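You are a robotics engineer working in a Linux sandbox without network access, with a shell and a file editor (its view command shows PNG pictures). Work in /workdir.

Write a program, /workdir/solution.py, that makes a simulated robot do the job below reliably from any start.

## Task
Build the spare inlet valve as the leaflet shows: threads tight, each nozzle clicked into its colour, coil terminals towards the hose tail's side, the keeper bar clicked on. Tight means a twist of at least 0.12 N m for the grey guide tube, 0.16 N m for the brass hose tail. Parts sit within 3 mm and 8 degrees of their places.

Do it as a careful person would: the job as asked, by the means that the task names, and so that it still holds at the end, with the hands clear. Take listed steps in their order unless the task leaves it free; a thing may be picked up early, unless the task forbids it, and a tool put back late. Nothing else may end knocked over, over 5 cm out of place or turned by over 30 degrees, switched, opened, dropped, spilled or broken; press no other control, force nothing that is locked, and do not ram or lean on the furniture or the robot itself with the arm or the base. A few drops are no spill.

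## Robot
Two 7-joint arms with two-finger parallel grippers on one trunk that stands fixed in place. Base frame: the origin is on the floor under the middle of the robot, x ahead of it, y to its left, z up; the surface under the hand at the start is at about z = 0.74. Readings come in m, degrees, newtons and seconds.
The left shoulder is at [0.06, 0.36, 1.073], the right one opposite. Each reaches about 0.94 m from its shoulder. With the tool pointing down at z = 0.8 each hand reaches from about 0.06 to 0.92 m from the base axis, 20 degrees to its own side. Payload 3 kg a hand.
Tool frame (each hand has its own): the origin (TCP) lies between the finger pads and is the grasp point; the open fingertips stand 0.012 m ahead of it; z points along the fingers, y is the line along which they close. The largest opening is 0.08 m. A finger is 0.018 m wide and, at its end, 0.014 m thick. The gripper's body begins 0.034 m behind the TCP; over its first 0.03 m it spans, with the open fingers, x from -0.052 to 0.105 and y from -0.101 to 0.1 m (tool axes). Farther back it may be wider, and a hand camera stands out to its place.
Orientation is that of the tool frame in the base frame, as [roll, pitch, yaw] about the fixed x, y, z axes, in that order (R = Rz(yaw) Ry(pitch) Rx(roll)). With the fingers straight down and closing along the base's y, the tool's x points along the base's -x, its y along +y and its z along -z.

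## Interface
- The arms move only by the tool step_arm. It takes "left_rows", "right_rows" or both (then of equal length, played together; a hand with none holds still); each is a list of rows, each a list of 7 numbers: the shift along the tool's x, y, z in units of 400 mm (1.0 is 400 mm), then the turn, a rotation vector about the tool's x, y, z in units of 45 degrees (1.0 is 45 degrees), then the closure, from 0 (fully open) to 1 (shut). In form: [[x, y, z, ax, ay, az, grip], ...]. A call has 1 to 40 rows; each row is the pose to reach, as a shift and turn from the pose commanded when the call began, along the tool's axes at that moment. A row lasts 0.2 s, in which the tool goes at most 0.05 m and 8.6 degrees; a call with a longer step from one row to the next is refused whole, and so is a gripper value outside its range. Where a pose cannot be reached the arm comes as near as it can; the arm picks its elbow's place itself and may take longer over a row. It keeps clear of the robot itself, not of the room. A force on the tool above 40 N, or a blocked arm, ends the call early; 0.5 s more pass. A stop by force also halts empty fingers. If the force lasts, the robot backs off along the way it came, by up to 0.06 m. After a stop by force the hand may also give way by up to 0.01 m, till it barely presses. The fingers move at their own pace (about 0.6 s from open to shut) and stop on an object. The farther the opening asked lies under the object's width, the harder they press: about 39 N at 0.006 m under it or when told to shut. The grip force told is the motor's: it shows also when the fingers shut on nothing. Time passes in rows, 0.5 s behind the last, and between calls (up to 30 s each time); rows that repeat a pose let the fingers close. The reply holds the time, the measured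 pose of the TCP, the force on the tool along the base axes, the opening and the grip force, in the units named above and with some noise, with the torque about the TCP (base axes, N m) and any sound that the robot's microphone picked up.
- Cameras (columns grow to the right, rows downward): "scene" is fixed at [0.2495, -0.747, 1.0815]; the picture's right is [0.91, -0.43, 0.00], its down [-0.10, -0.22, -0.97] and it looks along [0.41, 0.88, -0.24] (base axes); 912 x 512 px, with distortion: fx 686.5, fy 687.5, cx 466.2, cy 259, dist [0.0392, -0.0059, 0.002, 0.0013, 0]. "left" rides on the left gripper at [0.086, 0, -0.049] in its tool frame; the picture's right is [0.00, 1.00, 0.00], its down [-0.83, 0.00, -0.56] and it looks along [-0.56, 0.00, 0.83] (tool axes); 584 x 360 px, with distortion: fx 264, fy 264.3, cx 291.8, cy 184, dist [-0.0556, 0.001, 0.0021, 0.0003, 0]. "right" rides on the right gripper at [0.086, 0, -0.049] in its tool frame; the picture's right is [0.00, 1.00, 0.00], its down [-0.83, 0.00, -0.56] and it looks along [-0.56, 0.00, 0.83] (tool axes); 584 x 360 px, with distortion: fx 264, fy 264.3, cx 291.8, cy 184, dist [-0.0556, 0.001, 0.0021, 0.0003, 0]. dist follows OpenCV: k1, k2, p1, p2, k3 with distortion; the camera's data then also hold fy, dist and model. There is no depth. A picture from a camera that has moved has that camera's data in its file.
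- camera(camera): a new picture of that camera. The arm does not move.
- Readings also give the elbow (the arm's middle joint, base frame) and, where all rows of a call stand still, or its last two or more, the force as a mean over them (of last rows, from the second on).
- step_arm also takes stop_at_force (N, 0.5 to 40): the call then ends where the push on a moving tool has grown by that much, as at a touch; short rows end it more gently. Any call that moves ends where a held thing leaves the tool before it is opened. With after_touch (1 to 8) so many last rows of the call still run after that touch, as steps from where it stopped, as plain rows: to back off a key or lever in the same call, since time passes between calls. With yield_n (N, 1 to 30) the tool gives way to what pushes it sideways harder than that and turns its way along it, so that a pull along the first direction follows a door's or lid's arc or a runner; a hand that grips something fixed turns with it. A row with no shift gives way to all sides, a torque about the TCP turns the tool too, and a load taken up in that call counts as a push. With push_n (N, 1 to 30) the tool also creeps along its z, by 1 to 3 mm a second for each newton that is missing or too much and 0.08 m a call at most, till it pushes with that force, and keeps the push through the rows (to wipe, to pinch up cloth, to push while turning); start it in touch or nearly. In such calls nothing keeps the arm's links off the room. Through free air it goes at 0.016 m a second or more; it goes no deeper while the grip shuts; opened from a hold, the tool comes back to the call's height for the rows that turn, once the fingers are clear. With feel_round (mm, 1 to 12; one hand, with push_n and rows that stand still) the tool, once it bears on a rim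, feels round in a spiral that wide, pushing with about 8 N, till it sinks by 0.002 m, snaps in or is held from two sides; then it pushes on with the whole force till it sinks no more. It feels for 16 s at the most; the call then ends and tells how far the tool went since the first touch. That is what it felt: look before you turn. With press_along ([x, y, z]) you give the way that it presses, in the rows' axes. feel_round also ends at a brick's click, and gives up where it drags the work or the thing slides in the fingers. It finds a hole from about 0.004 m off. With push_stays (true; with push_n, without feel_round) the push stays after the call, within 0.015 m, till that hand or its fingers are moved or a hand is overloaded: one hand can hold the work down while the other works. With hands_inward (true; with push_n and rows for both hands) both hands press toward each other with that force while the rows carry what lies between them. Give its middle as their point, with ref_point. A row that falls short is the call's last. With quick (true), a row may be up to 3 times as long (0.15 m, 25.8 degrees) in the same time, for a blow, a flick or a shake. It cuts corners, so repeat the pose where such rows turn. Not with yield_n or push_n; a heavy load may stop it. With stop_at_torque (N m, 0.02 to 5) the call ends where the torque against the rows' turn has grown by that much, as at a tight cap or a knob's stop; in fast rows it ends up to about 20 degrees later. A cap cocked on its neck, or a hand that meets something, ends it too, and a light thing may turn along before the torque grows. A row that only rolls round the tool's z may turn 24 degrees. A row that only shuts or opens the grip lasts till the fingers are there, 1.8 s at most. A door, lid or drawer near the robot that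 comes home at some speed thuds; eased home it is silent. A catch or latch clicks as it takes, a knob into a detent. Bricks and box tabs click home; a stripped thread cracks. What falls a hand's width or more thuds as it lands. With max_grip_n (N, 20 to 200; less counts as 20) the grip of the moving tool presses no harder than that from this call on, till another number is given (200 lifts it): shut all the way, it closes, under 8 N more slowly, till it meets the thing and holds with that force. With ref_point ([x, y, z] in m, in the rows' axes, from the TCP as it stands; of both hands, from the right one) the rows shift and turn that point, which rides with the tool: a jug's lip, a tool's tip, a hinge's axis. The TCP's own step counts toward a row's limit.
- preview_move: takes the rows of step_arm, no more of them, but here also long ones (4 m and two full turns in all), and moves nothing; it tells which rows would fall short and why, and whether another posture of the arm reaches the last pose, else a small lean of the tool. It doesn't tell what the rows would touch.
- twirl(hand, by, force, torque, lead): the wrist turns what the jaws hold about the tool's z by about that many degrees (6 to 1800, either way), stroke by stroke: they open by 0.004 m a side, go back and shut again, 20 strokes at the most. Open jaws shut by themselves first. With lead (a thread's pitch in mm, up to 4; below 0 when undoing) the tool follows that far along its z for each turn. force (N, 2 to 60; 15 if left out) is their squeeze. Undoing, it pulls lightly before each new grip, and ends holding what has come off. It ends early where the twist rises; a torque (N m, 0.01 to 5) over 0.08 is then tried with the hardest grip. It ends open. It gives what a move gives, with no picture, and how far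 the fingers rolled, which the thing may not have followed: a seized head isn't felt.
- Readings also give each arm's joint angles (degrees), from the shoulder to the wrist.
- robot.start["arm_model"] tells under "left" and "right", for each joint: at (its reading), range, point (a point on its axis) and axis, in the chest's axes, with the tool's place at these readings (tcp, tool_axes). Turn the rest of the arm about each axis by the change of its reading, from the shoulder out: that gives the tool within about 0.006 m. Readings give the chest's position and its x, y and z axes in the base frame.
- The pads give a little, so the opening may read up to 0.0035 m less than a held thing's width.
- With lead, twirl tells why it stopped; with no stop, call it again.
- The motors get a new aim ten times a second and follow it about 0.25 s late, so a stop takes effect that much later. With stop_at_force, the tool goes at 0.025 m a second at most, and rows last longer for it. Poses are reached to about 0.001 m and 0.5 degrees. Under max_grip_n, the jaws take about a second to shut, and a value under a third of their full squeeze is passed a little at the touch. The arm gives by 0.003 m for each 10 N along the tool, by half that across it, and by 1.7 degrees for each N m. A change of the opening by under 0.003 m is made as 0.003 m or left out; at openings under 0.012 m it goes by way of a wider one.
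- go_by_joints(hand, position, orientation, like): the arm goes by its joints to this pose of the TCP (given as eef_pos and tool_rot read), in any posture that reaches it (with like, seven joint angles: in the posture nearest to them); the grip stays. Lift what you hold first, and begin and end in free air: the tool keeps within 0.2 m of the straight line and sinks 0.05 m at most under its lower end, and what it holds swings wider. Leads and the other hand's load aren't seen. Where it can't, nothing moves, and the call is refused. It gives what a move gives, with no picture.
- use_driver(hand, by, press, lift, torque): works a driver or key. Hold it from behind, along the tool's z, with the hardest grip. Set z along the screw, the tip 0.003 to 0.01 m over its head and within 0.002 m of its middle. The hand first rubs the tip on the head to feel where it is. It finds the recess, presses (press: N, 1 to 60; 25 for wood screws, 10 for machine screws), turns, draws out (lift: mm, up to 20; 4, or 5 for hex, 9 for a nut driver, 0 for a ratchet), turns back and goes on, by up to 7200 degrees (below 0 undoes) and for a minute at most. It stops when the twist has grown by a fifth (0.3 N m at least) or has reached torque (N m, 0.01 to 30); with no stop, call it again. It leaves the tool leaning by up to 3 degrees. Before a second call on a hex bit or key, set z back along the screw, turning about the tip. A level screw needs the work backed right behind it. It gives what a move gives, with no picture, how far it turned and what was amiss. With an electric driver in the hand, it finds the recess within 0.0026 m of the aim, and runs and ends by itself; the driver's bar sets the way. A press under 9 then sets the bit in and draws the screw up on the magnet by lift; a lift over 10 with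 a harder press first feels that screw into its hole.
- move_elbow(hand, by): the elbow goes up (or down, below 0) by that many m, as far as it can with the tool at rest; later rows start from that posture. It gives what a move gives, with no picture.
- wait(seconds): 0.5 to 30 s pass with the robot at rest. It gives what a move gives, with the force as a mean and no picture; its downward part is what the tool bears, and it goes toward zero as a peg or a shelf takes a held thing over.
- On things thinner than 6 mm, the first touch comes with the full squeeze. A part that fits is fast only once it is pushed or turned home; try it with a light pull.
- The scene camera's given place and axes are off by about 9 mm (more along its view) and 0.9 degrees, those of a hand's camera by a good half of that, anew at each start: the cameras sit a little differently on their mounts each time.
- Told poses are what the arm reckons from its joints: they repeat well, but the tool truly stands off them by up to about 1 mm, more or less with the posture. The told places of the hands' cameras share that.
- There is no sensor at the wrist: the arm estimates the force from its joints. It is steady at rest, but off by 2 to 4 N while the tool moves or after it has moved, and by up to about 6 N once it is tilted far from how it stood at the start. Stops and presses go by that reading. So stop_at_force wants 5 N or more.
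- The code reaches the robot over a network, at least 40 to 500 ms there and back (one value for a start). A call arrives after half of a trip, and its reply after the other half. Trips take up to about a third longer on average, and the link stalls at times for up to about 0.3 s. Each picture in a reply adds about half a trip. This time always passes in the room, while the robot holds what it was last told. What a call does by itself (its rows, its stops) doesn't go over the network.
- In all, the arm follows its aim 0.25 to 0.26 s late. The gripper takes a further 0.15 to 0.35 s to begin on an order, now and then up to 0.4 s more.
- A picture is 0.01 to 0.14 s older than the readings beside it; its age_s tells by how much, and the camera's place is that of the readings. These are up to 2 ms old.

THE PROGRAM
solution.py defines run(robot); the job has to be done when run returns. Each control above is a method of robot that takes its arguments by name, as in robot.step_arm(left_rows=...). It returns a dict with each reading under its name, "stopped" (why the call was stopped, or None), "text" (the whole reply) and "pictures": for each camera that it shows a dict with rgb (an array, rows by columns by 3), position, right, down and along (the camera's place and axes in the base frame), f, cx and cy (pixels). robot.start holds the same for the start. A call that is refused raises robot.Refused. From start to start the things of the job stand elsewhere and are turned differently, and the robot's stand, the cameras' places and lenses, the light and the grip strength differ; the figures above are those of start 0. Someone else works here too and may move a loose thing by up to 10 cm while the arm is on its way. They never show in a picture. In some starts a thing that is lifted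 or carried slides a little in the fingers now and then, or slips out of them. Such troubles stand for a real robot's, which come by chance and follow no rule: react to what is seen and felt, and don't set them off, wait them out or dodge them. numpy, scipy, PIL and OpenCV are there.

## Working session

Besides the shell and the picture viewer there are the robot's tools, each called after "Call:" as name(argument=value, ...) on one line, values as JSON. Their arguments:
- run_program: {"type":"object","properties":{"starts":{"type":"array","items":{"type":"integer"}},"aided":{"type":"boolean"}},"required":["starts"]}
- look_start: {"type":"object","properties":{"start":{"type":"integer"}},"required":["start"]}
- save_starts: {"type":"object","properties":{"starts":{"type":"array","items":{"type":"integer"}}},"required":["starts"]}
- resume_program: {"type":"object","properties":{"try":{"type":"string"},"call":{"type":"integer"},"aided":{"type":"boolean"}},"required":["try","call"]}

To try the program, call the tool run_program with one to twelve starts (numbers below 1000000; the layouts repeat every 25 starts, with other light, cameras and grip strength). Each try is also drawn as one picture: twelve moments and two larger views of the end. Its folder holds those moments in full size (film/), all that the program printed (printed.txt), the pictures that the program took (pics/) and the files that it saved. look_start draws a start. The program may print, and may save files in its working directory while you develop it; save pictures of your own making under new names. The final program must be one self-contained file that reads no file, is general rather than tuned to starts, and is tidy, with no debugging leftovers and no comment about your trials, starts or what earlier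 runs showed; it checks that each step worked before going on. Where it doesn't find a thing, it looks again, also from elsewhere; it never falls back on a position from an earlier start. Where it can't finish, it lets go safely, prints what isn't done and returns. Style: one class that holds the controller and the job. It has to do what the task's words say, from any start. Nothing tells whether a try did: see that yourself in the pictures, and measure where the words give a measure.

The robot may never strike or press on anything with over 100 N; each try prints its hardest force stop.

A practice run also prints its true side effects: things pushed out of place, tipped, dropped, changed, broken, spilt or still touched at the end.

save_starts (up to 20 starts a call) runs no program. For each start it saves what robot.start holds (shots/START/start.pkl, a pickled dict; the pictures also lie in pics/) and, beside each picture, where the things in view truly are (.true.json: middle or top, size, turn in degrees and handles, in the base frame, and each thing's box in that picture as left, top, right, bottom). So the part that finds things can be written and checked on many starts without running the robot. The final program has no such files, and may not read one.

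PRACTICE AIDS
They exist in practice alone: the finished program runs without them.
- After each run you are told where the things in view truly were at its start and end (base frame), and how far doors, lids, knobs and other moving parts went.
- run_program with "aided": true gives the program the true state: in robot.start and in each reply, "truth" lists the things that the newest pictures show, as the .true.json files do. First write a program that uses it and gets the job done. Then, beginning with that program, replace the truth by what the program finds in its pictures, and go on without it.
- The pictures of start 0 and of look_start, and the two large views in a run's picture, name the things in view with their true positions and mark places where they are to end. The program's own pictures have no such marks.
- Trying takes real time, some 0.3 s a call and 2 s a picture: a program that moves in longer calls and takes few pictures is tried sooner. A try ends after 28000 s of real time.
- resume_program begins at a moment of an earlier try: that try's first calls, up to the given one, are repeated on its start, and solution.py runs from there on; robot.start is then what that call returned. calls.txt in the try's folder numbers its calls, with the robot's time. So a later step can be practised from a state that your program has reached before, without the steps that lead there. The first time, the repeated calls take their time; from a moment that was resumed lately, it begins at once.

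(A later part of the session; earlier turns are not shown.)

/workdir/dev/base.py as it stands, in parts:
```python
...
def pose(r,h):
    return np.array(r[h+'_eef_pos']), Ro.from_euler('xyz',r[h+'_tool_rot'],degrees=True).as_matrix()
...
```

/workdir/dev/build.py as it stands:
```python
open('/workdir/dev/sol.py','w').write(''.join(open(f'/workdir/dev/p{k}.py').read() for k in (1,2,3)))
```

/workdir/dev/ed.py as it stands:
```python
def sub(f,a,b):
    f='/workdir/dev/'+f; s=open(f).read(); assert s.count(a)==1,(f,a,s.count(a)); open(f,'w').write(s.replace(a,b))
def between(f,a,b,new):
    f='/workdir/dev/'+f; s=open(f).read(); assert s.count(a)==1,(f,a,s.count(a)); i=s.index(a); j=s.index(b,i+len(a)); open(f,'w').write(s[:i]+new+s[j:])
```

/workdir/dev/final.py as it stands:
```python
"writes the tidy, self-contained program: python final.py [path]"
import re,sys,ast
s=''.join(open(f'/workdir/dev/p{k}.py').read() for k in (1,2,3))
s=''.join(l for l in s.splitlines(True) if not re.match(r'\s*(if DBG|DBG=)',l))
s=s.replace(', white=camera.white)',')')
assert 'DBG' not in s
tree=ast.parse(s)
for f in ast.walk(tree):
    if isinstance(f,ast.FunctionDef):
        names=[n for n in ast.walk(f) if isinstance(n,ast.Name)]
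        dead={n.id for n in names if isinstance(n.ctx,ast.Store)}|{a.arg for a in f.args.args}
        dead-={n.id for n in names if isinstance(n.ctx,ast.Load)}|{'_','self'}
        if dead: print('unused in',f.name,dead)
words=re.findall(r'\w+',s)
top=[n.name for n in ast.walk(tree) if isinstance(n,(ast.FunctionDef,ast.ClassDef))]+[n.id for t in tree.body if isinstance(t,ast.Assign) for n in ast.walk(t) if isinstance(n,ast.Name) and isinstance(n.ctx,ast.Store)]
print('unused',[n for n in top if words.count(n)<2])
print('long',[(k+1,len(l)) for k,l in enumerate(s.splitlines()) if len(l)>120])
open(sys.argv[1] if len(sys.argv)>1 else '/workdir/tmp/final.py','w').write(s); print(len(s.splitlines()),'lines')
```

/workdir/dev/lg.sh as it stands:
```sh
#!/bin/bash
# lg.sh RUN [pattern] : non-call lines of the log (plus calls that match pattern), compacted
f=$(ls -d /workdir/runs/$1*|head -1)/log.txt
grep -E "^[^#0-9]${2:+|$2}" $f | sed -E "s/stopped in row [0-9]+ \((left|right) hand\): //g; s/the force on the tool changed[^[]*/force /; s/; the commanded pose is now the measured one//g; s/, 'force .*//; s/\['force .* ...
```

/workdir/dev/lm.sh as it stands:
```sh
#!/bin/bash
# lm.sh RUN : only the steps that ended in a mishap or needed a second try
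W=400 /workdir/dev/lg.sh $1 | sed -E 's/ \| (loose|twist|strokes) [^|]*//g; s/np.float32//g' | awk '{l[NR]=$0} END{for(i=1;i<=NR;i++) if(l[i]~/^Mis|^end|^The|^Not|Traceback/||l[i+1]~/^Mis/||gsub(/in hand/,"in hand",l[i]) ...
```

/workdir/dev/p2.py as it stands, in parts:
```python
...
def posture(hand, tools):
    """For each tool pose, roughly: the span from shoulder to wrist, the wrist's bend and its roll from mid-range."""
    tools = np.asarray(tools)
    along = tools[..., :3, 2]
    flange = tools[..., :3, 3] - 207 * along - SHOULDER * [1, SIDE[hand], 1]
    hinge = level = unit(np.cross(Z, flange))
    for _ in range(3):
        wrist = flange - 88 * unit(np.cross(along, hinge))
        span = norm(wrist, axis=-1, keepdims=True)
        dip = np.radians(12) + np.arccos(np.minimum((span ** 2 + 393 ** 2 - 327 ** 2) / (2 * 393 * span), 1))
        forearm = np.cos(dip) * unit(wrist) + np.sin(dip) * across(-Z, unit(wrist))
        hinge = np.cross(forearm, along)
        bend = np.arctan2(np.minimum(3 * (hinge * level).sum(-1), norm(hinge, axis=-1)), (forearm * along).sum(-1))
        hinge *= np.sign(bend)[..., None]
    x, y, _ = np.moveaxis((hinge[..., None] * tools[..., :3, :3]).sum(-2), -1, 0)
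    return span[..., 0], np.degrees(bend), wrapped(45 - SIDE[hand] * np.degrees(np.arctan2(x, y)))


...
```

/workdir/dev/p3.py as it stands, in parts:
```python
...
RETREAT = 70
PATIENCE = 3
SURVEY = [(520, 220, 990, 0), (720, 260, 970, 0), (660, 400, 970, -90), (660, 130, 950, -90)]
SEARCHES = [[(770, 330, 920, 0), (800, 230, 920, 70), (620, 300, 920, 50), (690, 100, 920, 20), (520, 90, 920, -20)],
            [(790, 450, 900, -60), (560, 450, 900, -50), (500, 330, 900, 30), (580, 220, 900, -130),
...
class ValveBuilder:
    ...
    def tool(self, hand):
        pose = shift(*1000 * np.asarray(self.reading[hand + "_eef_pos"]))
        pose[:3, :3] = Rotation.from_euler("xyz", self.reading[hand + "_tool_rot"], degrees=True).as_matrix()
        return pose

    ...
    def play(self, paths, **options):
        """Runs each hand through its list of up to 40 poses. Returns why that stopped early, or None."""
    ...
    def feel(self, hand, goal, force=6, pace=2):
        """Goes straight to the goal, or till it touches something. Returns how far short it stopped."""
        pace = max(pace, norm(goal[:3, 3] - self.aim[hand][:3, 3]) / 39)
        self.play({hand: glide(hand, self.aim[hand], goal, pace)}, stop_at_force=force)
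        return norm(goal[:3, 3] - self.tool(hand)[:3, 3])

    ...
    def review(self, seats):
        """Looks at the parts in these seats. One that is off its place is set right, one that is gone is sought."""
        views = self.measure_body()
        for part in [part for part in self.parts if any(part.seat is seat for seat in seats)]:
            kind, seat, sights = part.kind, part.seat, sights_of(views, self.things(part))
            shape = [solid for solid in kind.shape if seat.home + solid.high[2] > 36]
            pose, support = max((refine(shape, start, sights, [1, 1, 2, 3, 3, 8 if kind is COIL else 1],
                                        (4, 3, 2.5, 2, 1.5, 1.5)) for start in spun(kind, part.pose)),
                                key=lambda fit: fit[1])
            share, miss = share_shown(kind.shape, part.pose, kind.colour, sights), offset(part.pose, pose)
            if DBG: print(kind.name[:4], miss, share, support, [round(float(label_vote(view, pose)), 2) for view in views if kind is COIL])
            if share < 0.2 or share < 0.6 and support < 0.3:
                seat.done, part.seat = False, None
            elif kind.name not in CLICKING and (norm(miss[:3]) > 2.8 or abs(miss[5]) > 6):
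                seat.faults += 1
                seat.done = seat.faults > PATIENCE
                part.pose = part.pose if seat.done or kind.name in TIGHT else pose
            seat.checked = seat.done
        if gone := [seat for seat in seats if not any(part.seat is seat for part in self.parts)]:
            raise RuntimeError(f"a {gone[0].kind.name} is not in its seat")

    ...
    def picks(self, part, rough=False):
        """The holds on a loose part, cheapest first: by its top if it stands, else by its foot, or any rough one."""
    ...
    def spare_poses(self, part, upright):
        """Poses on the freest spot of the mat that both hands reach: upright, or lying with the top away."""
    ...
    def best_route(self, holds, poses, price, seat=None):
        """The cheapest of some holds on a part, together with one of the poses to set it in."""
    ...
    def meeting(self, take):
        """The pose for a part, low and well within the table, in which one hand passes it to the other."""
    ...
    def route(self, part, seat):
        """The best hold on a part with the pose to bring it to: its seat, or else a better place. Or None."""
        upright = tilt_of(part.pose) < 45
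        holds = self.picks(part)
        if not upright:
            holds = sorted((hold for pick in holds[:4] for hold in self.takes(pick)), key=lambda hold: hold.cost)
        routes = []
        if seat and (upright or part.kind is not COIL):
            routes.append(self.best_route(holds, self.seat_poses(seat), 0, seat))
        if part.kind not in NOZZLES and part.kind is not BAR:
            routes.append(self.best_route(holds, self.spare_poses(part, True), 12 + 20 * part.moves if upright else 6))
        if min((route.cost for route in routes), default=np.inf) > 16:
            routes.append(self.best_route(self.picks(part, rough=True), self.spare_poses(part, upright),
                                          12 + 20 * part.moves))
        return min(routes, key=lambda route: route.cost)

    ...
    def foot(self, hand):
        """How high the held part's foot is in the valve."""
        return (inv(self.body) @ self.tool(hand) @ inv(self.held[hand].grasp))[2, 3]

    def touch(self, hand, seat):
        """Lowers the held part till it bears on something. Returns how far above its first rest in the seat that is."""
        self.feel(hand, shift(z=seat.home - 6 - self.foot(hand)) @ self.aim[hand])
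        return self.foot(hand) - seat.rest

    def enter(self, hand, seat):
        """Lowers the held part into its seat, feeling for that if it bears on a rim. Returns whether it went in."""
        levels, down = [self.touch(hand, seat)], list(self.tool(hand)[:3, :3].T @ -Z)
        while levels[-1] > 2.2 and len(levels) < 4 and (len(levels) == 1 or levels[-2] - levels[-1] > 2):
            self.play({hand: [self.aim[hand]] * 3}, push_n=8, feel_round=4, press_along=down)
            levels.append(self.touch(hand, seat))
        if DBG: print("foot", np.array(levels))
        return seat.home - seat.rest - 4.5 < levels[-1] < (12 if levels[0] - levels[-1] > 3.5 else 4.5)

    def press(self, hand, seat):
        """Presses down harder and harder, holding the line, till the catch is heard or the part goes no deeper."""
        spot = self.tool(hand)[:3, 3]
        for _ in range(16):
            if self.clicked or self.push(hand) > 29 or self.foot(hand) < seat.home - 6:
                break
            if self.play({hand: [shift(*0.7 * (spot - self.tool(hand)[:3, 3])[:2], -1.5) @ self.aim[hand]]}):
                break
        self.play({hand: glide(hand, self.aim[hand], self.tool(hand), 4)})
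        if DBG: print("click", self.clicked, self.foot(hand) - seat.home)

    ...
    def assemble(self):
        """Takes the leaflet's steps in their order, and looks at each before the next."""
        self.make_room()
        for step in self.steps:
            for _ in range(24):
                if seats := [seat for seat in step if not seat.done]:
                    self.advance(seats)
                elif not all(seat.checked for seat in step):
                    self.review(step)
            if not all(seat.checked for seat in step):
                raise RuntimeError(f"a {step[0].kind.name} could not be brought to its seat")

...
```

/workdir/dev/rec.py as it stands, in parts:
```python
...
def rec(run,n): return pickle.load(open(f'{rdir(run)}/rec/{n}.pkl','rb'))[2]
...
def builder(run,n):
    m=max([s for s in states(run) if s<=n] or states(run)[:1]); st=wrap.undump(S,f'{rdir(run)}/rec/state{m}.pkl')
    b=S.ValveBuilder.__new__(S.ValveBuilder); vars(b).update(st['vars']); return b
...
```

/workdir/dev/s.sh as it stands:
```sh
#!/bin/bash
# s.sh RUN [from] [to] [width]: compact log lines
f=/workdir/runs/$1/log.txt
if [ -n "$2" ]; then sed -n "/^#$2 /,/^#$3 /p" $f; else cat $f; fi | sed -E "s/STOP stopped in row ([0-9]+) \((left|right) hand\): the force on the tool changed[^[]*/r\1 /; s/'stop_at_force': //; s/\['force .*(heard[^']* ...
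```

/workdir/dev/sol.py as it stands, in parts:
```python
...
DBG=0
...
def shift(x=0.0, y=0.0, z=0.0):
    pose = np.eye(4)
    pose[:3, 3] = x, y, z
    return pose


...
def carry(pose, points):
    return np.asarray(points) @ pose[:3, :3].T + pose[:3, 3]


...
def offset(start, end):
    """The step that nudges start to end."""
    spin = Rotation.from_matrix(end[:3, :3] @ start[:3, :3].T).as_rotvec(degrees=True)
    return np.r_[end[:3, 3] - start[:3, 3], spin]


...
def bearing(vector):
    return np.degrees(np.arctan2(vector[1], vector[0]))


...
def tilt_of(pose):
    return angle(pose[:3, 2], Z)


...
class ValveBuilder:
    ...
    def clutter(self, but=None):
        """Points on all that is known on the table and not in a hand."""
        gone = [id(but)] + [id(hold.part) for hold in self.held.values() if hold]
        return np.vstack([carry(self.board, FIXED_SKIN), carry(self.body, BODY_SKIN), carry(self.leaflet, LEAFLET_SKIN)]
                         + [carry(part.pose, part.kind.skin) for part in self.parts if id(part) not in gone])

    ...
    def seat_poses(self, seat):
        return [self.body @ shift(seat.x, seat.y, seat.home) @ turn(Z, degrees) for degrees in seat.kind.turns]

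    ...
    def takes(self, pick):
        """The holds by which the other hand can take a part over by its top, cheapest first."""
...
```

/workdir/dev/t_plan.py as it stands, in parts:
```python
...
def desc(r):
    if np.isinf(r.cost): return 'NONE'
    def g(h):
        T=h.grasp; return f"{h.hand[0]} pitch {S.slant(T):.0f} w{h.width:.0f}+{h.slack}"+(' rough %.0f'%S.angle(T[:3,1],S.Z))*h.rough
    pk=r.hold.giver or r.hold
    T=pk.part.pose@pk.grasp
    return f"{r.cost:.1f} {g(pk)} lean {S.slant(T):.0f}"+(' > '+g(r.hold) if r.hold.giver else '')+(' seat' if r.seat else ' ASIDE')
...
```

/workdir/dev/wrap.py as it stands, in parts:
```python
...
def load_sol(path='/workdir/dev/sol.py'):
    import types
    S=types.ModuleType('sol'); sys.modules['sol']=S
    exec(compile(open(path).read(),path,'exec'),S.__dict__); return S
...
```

```bash
cd /workdir/dev; python - <<'EOF'
from ed import *
sub('p2.py','''        bend = np.arctan2(np.minimum(3 * (hinge * level).sum(-1), norm(hinge, axis=-1)), (forearm * along).sum(-1))
''','''        downward = 3 * (hinge * level).sum(-1) + 6 * np.maximum(abs(along * level).sum(-1) - 0.6, 0)
        bend = np.arctan2(np.minimum(downward, norm(hinge, axis=-1)), (forearm * along).sum(-1))
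'''.replace('abs(along * level).sum(-1)','abs((along * level).sum(-1))'))
between('p3.py','    def touch(self, hand, seat):','    def press(','''    def touch(self, hand, seat):
        """Lowers the held part till it bears on something. Returns how far above its first rest in the seat that is."""
        for _ in range(4):
            before = self.foot(hand)
            self.feel(hand, shift(z=seat.home - 6 - before) @ self.aim[hand])
            if self.foot(hand) < seat.rest + 2.2 or self.foot(hand) > before - 1:
                break
        return self.foot(hand) - seat.rest

    def enter(self, hand, seat):
        """Lowers the held part into its seat, feeling for that if it bears on a rim. Returns whether it went in."""
        start = self.tool(hand)
        levels, down = [self.touch(hand, seat)], list(start[:3, :3].T @ -Z)
        while levels[-1] > 2.2 and len(levels) < 4 and (len(levels) == 1 or levels[-2] - levels[-1] > 2):
            self.play({hand: [self.aim[hand]] * 3}, push_n=8, feel_round=4, press_along=down)
            if norm(offset(start, self.tool(hand))[:2]) > STRAY:
                return False
            levels.append(self.touch(hand, seat))
        if DBG: print("foot", np.array(levels), offset(start, self.tool(hand))[:2])
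        return seat.home - seat.rest - 4.5 < levels[-1] < (12 if levels[0] - levels[-1] > 3.5 else 4.5)

''')
sub('p3.py','abs(miss[5]) > 6):','abs(miss[5]) > 4):')
sub('p3.py','PATIENCE = 3\n','PATIENCE = 3\nSTRAY = 9\n')
EOF
python build.py; cat > t_y.py <<'EOF'
import glob,re,numpy as np
for f in sorted(glob.glob('/workdir/runs/0[12][0-9]_*/log.txt')):
    if int(f.split('/')[3][:3])<17: continue
    L=open(f).read().split('\n'); kind=''
    for k,l in enumerate(L):
        if l.startswith('route'): kind=l[6:12]
        if l.startswith('foot') and len(l.split())>2:
            j=k; 
            while 'follow' not in L[j] and 'reseat>feel' not in L[j]: j-=1
            P=[np.array(list(map(float,m.split(',')))) for x in L[j:k] for m in re.findall(r'\] ([-0-9.,]+) F',x) if 'feel_round' in x or x==L[j]]
            if len(P)>1: print(f.split('/')[3],kind,l,[round(float(np.hypot(*(p-P[0])[:2])),1) for p in P[1:]],'FAIL' if any('Mishap' in x for x in L[k:k+25]) else '')
EOF
python t_y.py | cut -c1-100 | awk '{print}' | sort -t'[' -k3 | awk 'NR%1==0' | tail -32; python t_x.py >/dev/null; cat > t_x.py <<'EOF'
from rec import *
from t_plan import desc
S=wrap.load_sol(); import rec; rec.S=S
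np.set_printoptions(precision=1,suppress=True,linewidth=200)
for run,n,name in(('025_start52',441,'blue nozzle'),('025_start52',397,'blue nozzle'),('025_start52',663,'blue nozzle')):
    b=builder(run,n)
    p=[p for p in b.parts if p.kind.name==name][0]; seat=[s for s in b.steps[4] if s.kind is p.kind][0]
    r=b.route(p,seat); print(desc(r)); t=r.hold; m=b.meeting(t); print(m[:3,3],[np.array(S.posture(x.hand,m@x.grasp)) for x in (t.giver,t)],(m@t.grasp)[:3,0],(m@t.grasp)[:3,2])
EOF
python t_x.py 2>&1 | sed 's/np.float..//g'
```

```text
017_start26 guide  foot [6.85 0.15] [1.5] 
017_start28 guide  foot [6.95 0.25] [1.5] 
024_start37 red no foot [ 2.68 -2.72] [1.5] 
017_start26 hose t foot [ 6.3 -0.5] [1.6] 
020_start13 red no foot [ 3.56 -1.54] [1.6] 
025_start32 plunge foot [ 5.67 -1.13] [1.6] 
024_start15 hose t foot [10.26  2.56  0.96] [1.7, 2.2] 
017_start35 plunge foot [ 5.8 -0.1] [1.7] 
020_start33 guide  foot [13.78 -0.42] [1.7] 
024_start37 hose t foot [9.01 1.31] [1.7] 
024_start56 plunge foot [6.04 0.14] [1.7] 
025_start52 guide  foot [ 5.99 -1.51] [1.7] 
017_start8 plunge foot [ 5.51 -1.49] [1.8] 
017_start8 plunge foot [ 6.48 -0.42] [1.8] 
024_start37 plunge foot [ 6.5 -0.6] [1.8] 
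024_start56 guide  foot [ 6.24 -0.35] [1.9] 
024_start56 coil [ foot [18.44  0.75] [1.0] 
025_start50 plunge foot [ 5.59 -0.1 ] [2.0] 
024_start17 guide  foot [ 5.84 -0.76] [2.1] 
025_start51 hose t foot [5.2  0.01] [2.2] 
017_start9 yellow foot [ 2.53 -1.97] [2.3] 
025_start32 strain foot [11.35  0.05] [2.5] 
024_start17 yellow foot [ 2.74 -2.46] [2.8] 
024_start17 strain foot [11.65 -1.04] [2.9] 
024_start15 yellow foot [ 3.65 -2.44] [3.1] 
017_start9 plunge foot [5.24 0.14] [3.5] 
017_start26 plunge foot [5.32 0.03] [3.8] 
017_start30 coil [ foot [38.2  0.3] [0.8] 
017_start8 guide  foot [5.38 3.68] [4.4] 
025_start53 coil [ foot [40.43  0.63] [0.7] 
025_start32 coil [ foot [40.57  0.47] [1.7] 
025_start53 coil [ foot [50.34 40.25  3.96 -6.29] [5.9, 9.6, 18.9] FAIL
1.5 l pitch 178 w7+10 lean 0 > r pitch 0 w14+10 seat
[738.2 -40.1 896.2] [array([656.3,  76.8, -89.5]), array([637.3,  83.4, -91.7])] [ 0. -0. -1.] [-0.  1. -0.]
2.7 r pitch 179 w7+10 lean 2 > l pitch 0 w14+10 seat
[738.2 -40.1 885. ] [array([643.2,  82.8, -92. ]), array([654.7,  78.5, -90.7])] [-0.  0. -1.] [ 0. -1. -0.]
1.5 l pitch 179 w7+10 lean 0 > r pitch 0 w14+10 seat
[738.2 -40.1 898. ] [array([656.4,  77.5, -89.7]), array([638.3,  84.1, -91.7])] [ 0. -0. -1.] [-0.  1. -0.]
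```

```bash
cd /workdir/dev; python - <<'EOF'
from ed import *
sub('p3.py','STRAY = 9\n','STRAY = 7\n')
sub('p3.py','''        routes = []
        if seat and''','''        routes, price = [Record(cost=np.inf)], 12 + 20 * part.moves if part.moves <= PATIENCE else np.inf
        if seat and''')
sub('p3.py','''12 + 20 * part.moves if upright else 6))
        if min((route.cost for route in routes), default=np.inf) > 16:
            routes.append(self.best_route(self.picks(part, rough=True), self.spare_poses(part, upright),
                                          12 + 20 * part.moves))
''','''price if upright else 6))
        if min(route.cost for route in routes) > 16:
            routes.append(self.best_route(self.picks(part, rough=True), self.spare_poses(part, upright), price))
''')
sub('p3.py','''            if not all(seat.checked for seat in step):
                raise RuntimeError(f"a {step[0].kind.name} could not be brought to its seat")
''','''            if seats := [seat for seat in step if not seat.checked]:
                raise RuntimeError(f"a {seats[0].kind.name} could not be brought to its seat")
''')
EOF
python final.py
```

```text
unused in survey {'support'}
unused ['__init__']
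long [(770, 121), (1123, 122), (1786, 124)]
1791 lines
```

Call:
run_program(starts=[77,54,55,34,60,36])

```text
start 77: the program ran to its end; ended at 1392 s after 582 calls; force stops 0; side effects: none; picture: runs/026_start77/film.png
truly, at the start (base frame, m): diaphragm plunger middle [0.789, -0.085, 0.747], turned 134.0 degrees; blue solenoid coil middle [0.505, -0.223, 0.766], turned -55.0 degrees; diaphragm plunger middle [0.494, 0.13, 0.764], turned 148.0 degrees; blue solenoid coil middle [0.602, -0.233, 0.766], turned 6.0 degrees; diaphragm plunger middle [0.507, -0.113, 0.764], turned -85.0 degrees; blue solenoid coil middle [0.686, -0.187, 0.766], turned -124.0 degrees; diaphragm plunger middle [0.683, 0.257, 0.764], turned 70.0 degrees; blue solenoid coil middle [0.462, -0.052, 0.754], turned 92.0 degrees; orange inlet strainer middle [0.498, 0.017, 0.765], turned -114.0 degrees; grey guide tube middle [0.763, 0.08, 0.757], turned 50.0 degrees; red flow nozzle middle [0.775, -0.303, 0.747], turned -6.0 degrees; grey guide tube middle [0.598, 0.195, 0.779], turned -90.0 degrees; yellow flow nozzle middle [0.633, -0.366, 0.747], turned -62.0 degrees; grey guide tube middle [0.658, 0.195, 0.779], turned -90.0 degrees; green flow nozzle middle [0.678, -0.348, 0.758], turned 87.0 degrees; grey guide tube middle [0.806, 0.231, 0.753], turned 100.0 degrees
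truly, at the end (base frame, m): blue solenoid coil middle [0.664, 0.038, 0.805], turned -91.0 degrees; blue solenoid coil middle [0.664, -0.014, 0.805], turned -90.0 degrees; blue solenoid coil middle [0.664, -0.066, 0.805], turned -91.0 degrees; blue solenoid coil middle [0.664, -0.118, 0.805], turned -89.0 degrees; grey guide tube middle [0.658, -0.118, 0.803], turned 45.0 degrees; red flow nozzle middle [0.618, 0.038, 0.786], turned -17.0 degrees; grey guide tube middle [0.658, 0.038, 0.803], turned -150.0 degrees; yellow flow nozzle middle [0.618, -0.014, 0.787], turned 77.0 degrees; grey guide tube middle [0.658, -0.014, 0.803], turned -105.0 degrees; green flow nozzle middle [0.618, -0.066, 0.787], turned -15.0 degrees; grey guide tube middle [0.658, -0.066, 0.803], turned 2.0 degrees; blue flow nozzle middle [0.618, -0.118, 0.787], turned 16.0 degrees; brass hose tail middle [0.71, -0.04, 0.794], turned -79.0 degrees; black keeper bar middle [0.658, -0.04, 0.825], turned -90.0 degrees
mishaps 0 done 19 real 1673 MB 220

start 54: the program ran to its end; ended at 2508 s after 929 calls; force stops 0; side effects: none; picture: runs/026_start54/film.png
truly, at the start (base frame, m): diaphragm plunger middle [0.654, 0.126, 0.764], turned -143.0 degrees; blue solenoid coil middle [0.522, -0.204, 0.766], turned -110.0 degrees; diaphragm plunger middle [0.722, 0.131, 0.764], turned 44.0 degrees; blue solenoid coil middle [0.621, -0.275, 0.766], turned 90.0 degrees; diaphragm plunger middle [0.457, 0.012, 0.747], turned -117.0 degrees; blue solenoid coil middle [0.762, -0.264, 0.766], turned -6.0 degrees; diaphragm plunger middle [0.76, 0.034, 0.764], turned 47.0 degrees; blue solenoid coil middle [0.738, -0.191, 0.766], turned 64.0 degrees; orange inlet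 strainer middle [0.501, 0.099, 0.765], turned -32.0 degrees; grey guide tube middle [0.538, 0.195, 0.779], turned -90.0 degrees; red flow nozzle middle [0.741, -0.379, 0.747], turned -107.0 degrees; grey guide tube middle [0.598, 0.195, 0.779], turned -90.0 degrees; yellow flow nozzle middle [0.716, -0.31, 0.758], turned -128.0 degrees; grey guide tube middle [0.614, 0.242, 0.764], turned 4.0 degrees; green flow nozzle middle [0.581, -0.37, 0.747], turned 144.0 degrees; grey guide tube middle [0.749, 0.326, 0.753], turned 155.0 degrees
truly, at the end (base frame, m): blue solenoid coil middle [0.522, -0.204, 0.766], turned -110.0 degrees; blue solenoid coil middle [0.622, -0.275, 0.766], turned 90.0 degrees; blue solenoid coil middle [0.762, -0.264, 0.766], turned -6.0 degrees; blue solenoid coil middle [0.738, -0.191, 0.766], turned 64.0 degrees; grey guide tube middle [0.658, -0.014, 0.803], turned -105.0 degrees; red flow nozzle middle [0.618, 0.038, 0.787], turned -23.0 degrees; grey guide tube middle [0.658, 0.038, 0.803], turned -150.0 degrees; yellow flow nozzle middle [0.618, -0.014, 0.787], turned -15.0 degrees; grey guide tube middle [0.658, -0.066, 0.803], turned 15.0 degrees; green flow nozzle middle [0.583, -0.168, 0.758], turned 32.0 degrees; grey guide tube middle [0.658, -0.118, 0.803], turned 5.0 degrees; blue flow nozzle middle [0.618, -0.118, 0.787], turned -2.0 degrees; brass hose tail middle [0.71, -0.04, 0.794], turned 172.0 degrees; black keeper bar middle [0.543, -0.04, 0.763], turned -90.0 degrees; inlet valve work board middle [0.628, -0.04, 0.751], turned -90.0 degrees; inlet valve body middle [0.667, -0.04, 0.769], turned -90.0 degrees
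mishaps 8 done 13 real 2883 MB 220

start 55: the program ran to its end; ended at 1395 s after 487 calls; force stops 0; side effects: none; picture: runs/026_start55/film.png
truly, at the start (base frame, m): diaphragm plunger middle [0.691, 0.179, 0.764], turned -64.0 degrees; blue solenoid coil middle [0.682, -0.128, 0.766], turned 111.0 degrees; diaphragm plunger middle [0.745, 0.193, 0.764], turned -40.0 degrees; blue solenoid coil middle [0.6, -0.222, 0.766], turned -163.0 degrees; diaphragm plunger middle [0.604, 0.071, 0.764], turned 23.0 degrees; blue solenoid coil middle [0.76, -0.155, 0.766], turned -90.0 degrees; diaphragm plunger middle [0.644, 0.241, 0.764], turned 93.0 degrees; blue solenoid coil middle [0.748, -0.208, 0.766], turned -112.0 degrees; orange inlet strainer middle [0.826, 0.225, 0.765], turned 8.0 degrees; grey guide tube middle [0.864, 0.046, 0.758], turned -63.0 degrees; red flow nozzle middle [0.613, -0.287, 0.758], turned 164.0 degrees; grey guide tube middle [0.694, 0.283, 0.764], turned 120.0 degrees; yellow flow nozzle middle [0.683, -0.319, 0.747], turned -143.0 degrees; grey guide tube middle [0.758, 0.245, 0.779], turned -90.0 degrees; green flow nozzle middle [0.792, -0.293, 0.758], turned 138.0 degrees; grey guide tube middle [0.927, 0.246, 0.753], turned 5.0 degrees
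truly, at the end (base frame, m): diaphragm plunger middle [0.758, -0.068, 0.792], turned -80.0 degrees; blue solenoid coil middle [0.682, -0.128, 0.766], turned 111.0 degrees; blue solenoid coil middle [0.6, -0.222, 0.766], turned -163.0 degrees; blue solenoid coil middle [0.76, -0.155, 0.766], turned -90.0 degrees; blue solenoid coil middle [0.748, -0.209, 0.766], turned -112.0 degrees; grey guide tube middle [0.864, 0.047, 0.758], turned -63.0 degrees; red flow nozzle middle [0.613, -0.287, 0.758], turned 164.0 degrees; grey guide tube middle [0.758, 0.036, 0.803], turned 42.0 degrees; yellow flow nozzle middle [0.683, -0.319, 0.747], turned -143.0 degrees; grey guide tube middle [0.758, 0.088, 0.803], turned -150.0 degrees; green flow nozzle middle [0.792, -0.293, 0.758], turned 138.0 degrees; grey guide tube middle [0.758, -0.016, 0.803], turned 27.0 degrees; blue flow nozzle middle [0.787, -0.347, 0.747], turned -154.0 degrees; brass hose tail middle [0.81, 0.01, 0.794], turned -165.0 degrees; black keeper bar middle [0.643, 0.01, 0.763], turned -90.0 degrees; inlet valve body middle [0.766, 0.01, 0.769], turned -90.0 degrees
mishaps 8 done 9 real 1708 MB 220

start 34: the program ran to its end; ended at 1568 s after 669 calls; force stops 1, the hardest at 40 N; side effects: none; picture: runs/026_start34/film.png
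truly, at the start (base frame, m): diaphragm plunger middle [0.688, 0.301, 0.747], turned 125.0 degrees; blue solenoid coil middle [0.529, -0.167, 0.761], turned -15.0 degrees; diaphragm plunger middle [0.81, 0.147, 0.764], turned -70.0 degrees; blue solenoid coil middle [0.605, -0.225, 0.766], turned 20.0 degrees; diaphragm plunger middle [0.811, -0.081, 0.764], turned 91.0 degrees; blue solenoid coil middle [0.71, -0.205, 0.766], turned -90.0 degrees; diaphragm plunger middle [0.553, 0.039, 0.764], turned -124.0 degrees; blue solenoid coil middle [0.805, -0.232, 0.766], turned -71.0 degrees; orange inlet strainer middle [0.606, 0.153, 0.765], turned -168.0 degrees; grey guide tube middle [0.541, 0.161, 0.757], turned -136.0 degrees; red flow nozzle middle [0.608, -0.349, 0.758], turned 175.0 degrees; grey guide tube middle [0.648, 0.195, 0.779], turned -90.0 degrees; yellow flow nozzle middle [0.53, -0.334, 0.747], turned -129.0 degrees; grey guide tube middle [0.708, 0.195, 0.779], turned -90.0 degrees; green flow nozzle middle [0.552, -0.374, 0.747], turned -118.0 degrees; grey guide tube middle [0.794, 0.3, 0.753], turned 21.0 degrees
truly, at the end (base frame, m): blue solenoid coil middle [0.715, 0.038, 0.805], turned -91.0 degrees; blue solenoid coil middle [0.714, -0.119, 0.805], turned -91.0 degrees; blue solenoid coil middle [0.714, -0.067, 0.805], turned -91.0 degrees; blue solenoid coil middle [0.715, -0.015, 0.805], turned -95.0 degrees; grey guide tube middle [0.708, -0.066, 0.803], turned 29.0 degrees; red flow nozzle middle [0.668, 0.038, 0.787], turned -30.0 degrees; grey guide tube middle [0.708, 0.038, 0.803], turned -90.0 degrees; yellow flow nozzle middle [0.668, -0.014, 0.786], turned 19.0 degrees; grey guide tube middle [0.708, -0.014, 0.803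], turned -105.0 degrees; green flow nozzle middle [0.668, -0.066, 0.787], turned -1.0 degrees; grey guide tube middle [0.708, -0.118, 0.803], turned -60.0 degrees; blue flow nozzle middle [0.668, -0.118, 0.787], turned 0.0 degrees; brass hose tail middle [0.76, -0.04, 0.794], turned 21.0 degrees; black keeper bar middle [0.708, -0.04, 0.825], turned -90.0 degrees
mishaps 2 done 19 real 1908 MB 220

start 60: the program ran to its end; ended at 1780 s after 732 calls; force stops 0; side effects: none; picture: runs/026_start60/film.png
truly, at the start (base frame, m): diaphragm plunger middle [0.466, 0.302, 0.747], turned 103.0 degrees; blue solenoid coil middle [0.5, -0.085, 0.766], turned 164.0 degrees; diaphragm plunger middle [0.699, 0.269, 0.764], turned 53.0 degrees; blue solenoid coil middle [0.461, 0.101, 0.754], turned 90.0 degrees; diaphragm plunger middle [0.757, 0.025, 0.764], turned -22.0 degrees; blue solenoid coil middle [0.617, -0.054, 0.766], turned 164.0 degrees; diaphragm plunger middle [0.758, 0.117, 0.764], turned -6.0 degrees; blue solenoid coil middle [0.731, -0.135, 0.766], turned 29.0 degrees; orange inlet strainer middle [0.645, 0.272, 0.765], turned -27.0 degrees; grey guide tube middle [0.786, 0.237, 0.753], turned 115.0 degrees; red flow nozzle middle [0.603, -0.223, 0.747], turned -49.0 degrees; grey guide tube middle [0.598, 0.345, 0.779], turned -90.0 degrees; yellow flow nozzle middle [0.703, -0.227, 0.747], turned -58.0 degrees; grey guide tube middle [0.658, 0.345, 0.779], turned -90.0 degrees; green flow nozzle middle [0.786, -0.157, 0.747], turned -20.0 degrees; grey guide tube middle [0.726, 0.449, 0.753], turned -163.0 degrees
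truly, at the end (base frame, m): blue solenoid coil middle [0.665, 0.135, 0.805], turned -91.0 degrees; blue solenoid coil middle [0.664, 0.031, 0.805], turned -91.0 degrees; blue solenoid coil middle [0.665, 0.187, 0.805], turned -91.0 degrees; blue solenoid coil middle [0.665, 0.083, 0.805], turned -91.0 degrees; grey guide tube middle [0.658, 0.031, 0.803], turned 144.0 degrees; red flow nozzle middle [0.619, 0.187, 0.787], turned -22.0 degrees; grey guide tube middle [0.658, 0.187, 0.803], turned -90.0 degrees; yellow flow nozzle middle [0.618, 0.136, 0.787], turned 0.0 degrees; grey guide tube middle [0.658, 0.135, 0.803], turned -120.0 degrees; green flow nozzle middle [0.618, 0.084, 0.787], turned 0.0 degrees; grey guide tube middle [0.658, 0.083, 0.803], turned 57.0 degrees; blue flow nozzle middle [0.618, 0.032, 0.787], turned -88.0 degrees; brass hose tail middle [0.71, 0.109, 0.794], turned -172.0 degrees; black keeper bar middle [0.658, 0.109, 0.825], turned -90.0 degrees; inlet valve body middle [0.667, 0.109, 0.769], turned -90.0 degrees; inlet valve work board middle [0.628, 0.11, 0.751], turned -90.0 degrees
mishaps 4 done 19 real 2149 MB 220

start 36: the program ran to its end; ended at 1631 s after 692 calls; force stops 1, the hardest at 56 N; side effects: none; picture: runs/026_start36/film.png
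truly, at the start (base frame, m): diaphragm plunger middle [0.792, 0.305, 0.764], turned -28.0 degrees; blue solenoid coil middle [0.659, -0.183, 0.766], turned 53.0 degrees; diaphragm plunger middle [0.858, 0.117, 0.764], turned 32.0 degrees; blue solenoid coil middle [0.599, -0.047, 0.766], turned -178.0 degrees; diaphragm plunger middle [0.785, 0.197, 0.764], turned -14.0 degrees; blue solenoid coil middle [0.76, -0.155, 0.766], turned -90.0 degrees; diaphragm plunger middle [0.838, 0.176, 0.764], turned 25.0 degrees; blue solenoid coil middle [0.867, -0.162, 0.766], turned -66.0 degrees; orange inlet strainer middle [0.71, 0.24, 0.765], turned -139.0 degrees; grey guide tube middle [0.625, 0.193, 0.764], turned 139.0 degrees; red flow nozzle middle [0.877, -0.257, 0.747], turned -43.0 degrees; grey guide tube middle [0.726, 0.324, 0.758], turned 92.0 degrees; yellow flow nozzle middle [0.78, -0.313, 0.747], turned 85.0 degrees; grey guide tube middle [0.758, 0.245, 0.779], turned -90.0 degrees; green flow nozzle middle [0.69, -0.283, 0.758], turned 33.0 degrees; grey guide tube middle [0.874, 0.288, 0.758], turned 140.0 degrees
truly, at the end (base frame, m): blue solenoid coil middle [0.765, -0.015, 0.805], turned -88.0 degrees; blue solenoid coil middle [0.765, -0.068, 0.805], turned -91.0 degrees; blue solenoid coil middle [0.765, 0.037, 0.805], turned -91.0 degrees; blue solenoid coil middle [0.765, 0.089, 0.805], turned -89.0 degrees; grey guide tube middle [0.758, 0.036, 0.803], turned -34.0 degrees; red flow nozzle middle [0.718, 0.088, 0.787], turned -38.0 degrees; grey guide tube middle [0.758, -0.016, 0.803], turned 41.0 degrees; yellow flow nozzle middle [0.719, 0.036, 0.787], turned 12.0 degrees; grey guide tube middle [0.758, 0.088, 0.803], turned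 -150.0 degrees; green flow nozzle middle [0.718, -0.016, 0.786], turned 10.0 degrees; grey guide tube middle [0.758, -0.068, 0.803], turned 16.0 degrees; blue flow nozzle middle [0.719, -0.068, 0.786], turned -9.0 degrees; brass hose tail middle [0.81, 0.01, 0.794], turned -146.0 degrees; black keeper bar middle [0.758, 0.01, 0.825], turned -90.0 degrees
mishaps 2 done 19 real 2011 MB 220
```

```bash
cd /workdir
for s in 54 55; do echo == $s; C=300 dev/lm.sh 026_start$s; done
```

```text
== 54
= green nozzle state496
Mishap: the green nozzle cannot be reached. | MISHAP at 496 
= green nozzle state557
Mishap: the green nozzle cannot be reached. | MISHAP at 557 
= green nozzle state618
Mishap: the green nozzle cannot be reached. | MISHAP at 618 
= green nozzle state681
Mishap: the green nozzle cannot be reached. | MISHAP at 681 
= green nozzle state742
Mishap: the green nozzle cannot be reached. | MISHAP at 742 
= green nozzle state804
Mishap: the green nozzle cannot be reached. | MISHAP at 804 
= green nozzle state865
Mishap: the green nozzle cannot be reached. | MISHAP at 865 
= green nozzle state929
Mishap: the green nozzle cannot be reached. | MISHAP at 929 
end 929 2508.3 2883.38
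== 55
= guide tube state324
Mishap: the guide tube cannot be reached. | MISHAP at 324 
= guide tube state345
Mishap: the guide tube cannot be reached. | MISHAP at 345 
= guide tube state365
Mishap: the guide tube cannot be reached. | MISHAP at 365 
=== room state385 | inspect 0.9 0.4 [0.3 -0.0 -1.1 -0.6 1.1 -0.5] 1
Mishap: the guide tube cannot be reached. | MISHAP at 390 
= guide tube state410
Mishap: the guide tube cannot be reached. | MISHAP at 410 
=== room state431 | inspect 0.9 0.4 [0.1 -0.5 -1.4 -0.7 1.4 -0.8] 1
Mishap: the guide tube cannot be reached. | MISHAP at 437 
=== room state457 | inspect 0.9 0.4 [-0.1 -0.4 -1.3 -0.8 1.4 -1] 1
Mishap: the guide tube cannot be reached. | MISHAP at 462 
=== room state482 | inspect 0.9 0.4 [-0.1 -0.2 -1.5 -0.9 1.9 -0.0] 1
Mishap: the guide tube cannot be reached. | MISHAP at 487 
end 487 1394.1 1707.56
```

```bash
cd /workdir; for s in 34 60 36; do echo == $s; C=300 dev/lm.sh 026_start$s; grep 'passed its limit' runs/026_start$s/log.txt | cut -c1-200; done
```

```text
== 34
= hose tail state53
Mishap: the hose tail is not where it was. | MISHAP at 59 
= guide tube state330 | inspect 0.9 0.2 [-0.7 0.5 -0.1 -0.6 -0.2 -0.2] 1 | route guide tube [780.9 322.6 760.2] 102.0 0.2 left handover seat | handover [768.0 48.7 822.9] [3.9 0.4 5.2 -1.0 26.9 -0.7] 0.9 0.33
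Mishap: the guide tube has swung in the left hand. | MISHAP at 345 
The valve is built.
end 669 1568.3 1908.37
#461 t1093 seat_held>click>press L[1] 668.9,36.5,797.1 F-1,-1,5 Tz0.03 w12.6/39 STOP stopped in row 1 (left hand): the force on the tool passed its limit at 40 N (the readings are from after the stop)
== 60
= hose tail state45 | inspect 0.8 0.4 [-2.3 -1.8 -0.3 -2.6 1.4 0.6] 1 | route hose tail [480.4 411.5 746.2] 22.1 4.8 left seat
Mishap: the hose tail slipped in the left hand. | MISHAP at 53 
= plunger state155 | inspect 0.8 0.5 [-0.0 -2.1 1.6 0.2 -3.8 -1] 1 | route plunger [478.3 301.0 752.6] 109.1 1.2 right handover seat | handover [717.9 79.7 822.6] [3.3 0.5 -3.1 1.4 7.5 2.6] 0.8 0.39 | caught 6.0 0.0
Mishap: the plunger did not go into its seat. | MISHAP at 186 
= guide tube state349 | inspect 0.8 0.2 [0.9 -0.0 0.1 0.2 0.3 -1.6] 1 | route guide tube [806.4 255.2 760.8] 104.9 13.1 left handover seat
Mishap: the left hand met something on its way to the guide tube. | MISHAP at 359 
= coil state599 | inspect 0.9 0.5 [1.1 0.2 0.0 0 0 -0.5] 0.77 | route coil [619.1 -46.9 750.9] 0.0 0.4 left seat
Mishap: the coil slipped in the left hand. | MISHAP at 609 
The valve is built.
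end 732 1779.8 2148.97
== 36
= coil state576 | inspect 0.9 0.5 [0.1 -0.3 0.0 0 0 -1.3] 0.38 | route coil [664.9 -187.8 751.6] 0.0 2.0 right seat
Mishap: the coil slipped in the right hand. | MISHAP at 584 
= coil state607 | inspect 0.9 0.5 [-0.1 -0.4 0.0 0 0 0.0] 0.33 | route coil [696.3 -131.7 751.5] 0.0 2.0 right seat
Mishap: the coil slipped in the right hand. | MISHAP at 616 
The valve is built.
end 692 1630.6 2011.45
#498 t1174 seat_held>click>press L[1] 720.2,36.0,797.7 F1,-1,2 Tz0.15 w12.7/33 STOP stopped in row 1 (left hand): the force on the tool passed its limit at 56 N (the readings are from after the stop);
```

```bash
cd /workdir; W=300 dev/lg.sh 026_start54 | grep 'nozzle state' | head -8 | cut -c1-300; awk '/MISHAP at 496/,/MISHAP at 557/' runs/026_start54/log.txt | grep -v '^#' | grep -E '^(16|missing|review)' | cut -c1-100; dev/s.sh 026_start36 490 499 150 | grep -v cam; dev/s.sh 026_start34 452 462 150 | grep -v cam
```

```text
= red nozzle state332 | inspect 0.9 0.4 [0.2 0.0 2.7 0.0 0.0 1.4] 1 | route red nozzle [737.8 -386.3 748.2] 94.2 0.8 right handover seat | handover [738.1 21.1 824.5] [1.6 -0.5 1.3 -0.3 -3.9 -1.2] 0.9 0.5 | foot [3.5 -1.5] [3 -2.8] | click True -0.94
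= yellow nozzle state370 | inspect 0.9 0.5 [1.0 -0.2 -0.2 -0.5 1.4 -0.6] 1 | route yellow nozzle [723.9 -314.7 757.8] 90.0 1.6 right handover seat | handover [737.8 20.7 821.0] [1.0 -0.2 0.0 -0.0 -0.9 0] 0.9 0.54 | foot [1.1] [0.6 -1] | click True 1.76
= green nozzle state404 | inspect 0.9 0.4 [0.2 -0.0 0.8 1.6 1.9 3.4] 1 | route green nozzle [572.7 -363.5 748.5] 95.1 19.6 right rough 
= green nozzle state416 | inspect 0.9 0.3 [1.3 0.5 -2.9 -7.2 -1.6 -3.4] 1 | route green nozzle [578.2 -168.5 757.5] 88.0 34.4 right rough 
= green nozzle state427 | inspect 0.9 0.3 [0.0 0.5 0.1 2.8 2.3 1.8] 1 | route blue nozzle [631.9 -354.1 748.6] 95.4 24.3 right rough 
= green nozzle state438 | inspect 0.9 0.3 [-0.5 2.5 -2.1 2.4 -4.4 -6.4] 1 | route blue nozzle [520.3 106.0 758.4] 92.0 1.8 right handover seat | handover [717.6 170.6 817.8] [1.8 0.2 1.0 0.0 -0.9 -0.3] 0.9 0.46 | foot [-0.1] [0.6 -0.6] | click True -0.04
= green nozzle state473 | inspect 0.9 0.4 [0.6 -0.0 -1.3 -1.7 -1.0 -0.8] 1 | route green nozzle [577.4 -159.0 757.2] 85.9 54.4 right rough 
= green nozzle state486 | inspect 0.9 0.4 [0 -0.2 -0.6 1.9 1.2 0.4] 1 | route green nozzle [576.8 -159.3 757.5] 88.2 74.1 right rough 
review body [-0.26  0.06 -0.06] 0.51
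16 2.29 [ 583. -170.  757.] ('green nozzle', '0.99 0.47')
missing Counter()
#490 t1167 press L[1] 720.1,36.0,803.4 F-5,3,16 w12.7/34
#491 t1168 press L[1] 720.1,36.0,803.3 F-4,2,18 w12.7/33
#492 t1169 press L[1] 720.2,36.0,803.2 F-5,2,19 w12.7/33
#493 t1170 press L[1] 720.2,36.2,802.1 F-6,3,21 w12.7/32
#494 t1170 press L[1] 720.7,35.7,801.8 F-4,1,23 w12.7/33
#495 t1171 press L[1] 720.9,35.9,801.0 F-4,1,24 w12.7/33
#496 t1172 press L[1] 720.8,35.9,800.7 F-2,2,25 w12.7/33
#497 t1173 press L[1] 720.8,35.9,800.5 F-3,2,27 w12.7/33
#498 t1174 press L[1] 720.2,36.0,797.7 F1,-1,2 w12.7/33 STOP stopped in row 1 (left hand): the force on the tool passed its limit at 56 N (the reading
#499 t1175 press L[1] 720.2,36.0,797.7 F1,-1,1 w12.7/33
#452 t1086 press L[1] 668.8,36.5,802.6 F-4,1,14 w12.6/40
#453 t1087 press L[1] 669.2,36.6,802.1 F-4,2,16 w12.6/39
#454 t1087 press L[1] 669.4,36.5,801.9 F-6,2,18 w12.6/39
#455 t1088 press L[1] 669.4,36.5,801.7 F-3,2,19 w12.6/39
#456 t1089 press L[1] 669.4,36.5,801.7 F-4,3,22 w12.6/39
#457 t1090 press L[1] 669.4,36.5,801.4 F-3,2,24 w12.6/39
#458 t1090 press L[1] 669.5,36.5,801.3 F-3,4,26 w12.6/39
#459 t1091 press L[1] 669.4,36.4,800.9 F-1,3,27 w12.6/39
#460 t1092 press L[1] 669.6,36.3,799.9 F-2,3,28 w12.6/39
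#461 t1093 press L[1] 668.9,36.5,797.1 F-1,-1,5 w12.6/39 STOP stopped in row 1 (left hand): the force on the tool passed its limit at 40 N (the readin
#462 t1094 press L[1] 668.9,36.5,797.1 F-0,-1,4 w12.6/39
```

```bash
cd /workdir/dev; cat > t_x.py <<'EOF'
from rec import *
from t_plan import desc
S=wrap.load_sol(); import rec; rec.S=S
np.set_printoptions(precision=1,suppress=True,linewidth=200)
def top(b,T=None,name='a'):
    im=np.full((1000,1400,3),255,np.uint8); P=b.clutter(); P=P[np.argsort(P[:,2])]
    f=lambda p:(int(700-1.5*(p[1]-b.board[1,3])),int(500-1.5*(p[0]-b.board[0,3])))
    for p in P:
        if p[2]<900: cv2.circle(im,f(p),1,tuple(int(x) for x in cv2.applyColorMap(np.uint8([[np.clip((p[2]-735)*2.5,0,255)]]),cv2.COLORMAP_JET)[0,0]),-1)
    return im[150:900,150:1250]
if __name__=='__main__':
  for run,n,name in(('026_start54',416,'green nozzle'),('026_start54',486,'green nozzle'),('026_start54',496,'green nozzle')):
    b=builder(run,n)
    p=[p for p in b.parts if p.kind.name==name][0]; seat=[s for s in b.steps[4] if s.kind is p.kind][0]
    print(S.carry(S.inv(b.board),p.pose[:3,3]),S.tilt_of(p.pose),S.bearing(p.pose[:3,2]),len(b.misses),p.moves)
    H=b.picks(p); print([(h.hand,round(h.cost,1)) for h in H[:4]])
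    for h in H[:2]: print([round(t.cost,1) for t in b.takes(h)[:3]], b.best_route(b.takes(h),b.seat_poses(seat),0,seat).cost)
  cv2.imwrite('/workdir/tmp/a.png',top(b))
EOF
python t_x.py 2>&1 | sed 's/np.float..//g'
```

```text
[ -81.  -129.6    9.8] 95.12906849950382 -59.99999999999999 0 1
[('right', (11.3)), ('right', (12.3)), ('left', (13.4)), ('left', (13.5))]
[(11.3), (11.9), (12.6)] 12.558784027827533
[(12.3), (12.9), (12.9)] 13.521939395797878
[ -81.  -119.6    7.5] 85.9378295176291 -59.99999999999999 0 3
[]
[ -81.  -119.6    7.8] 88.27001405063264 -59.99999999999999 0 4
[]
```

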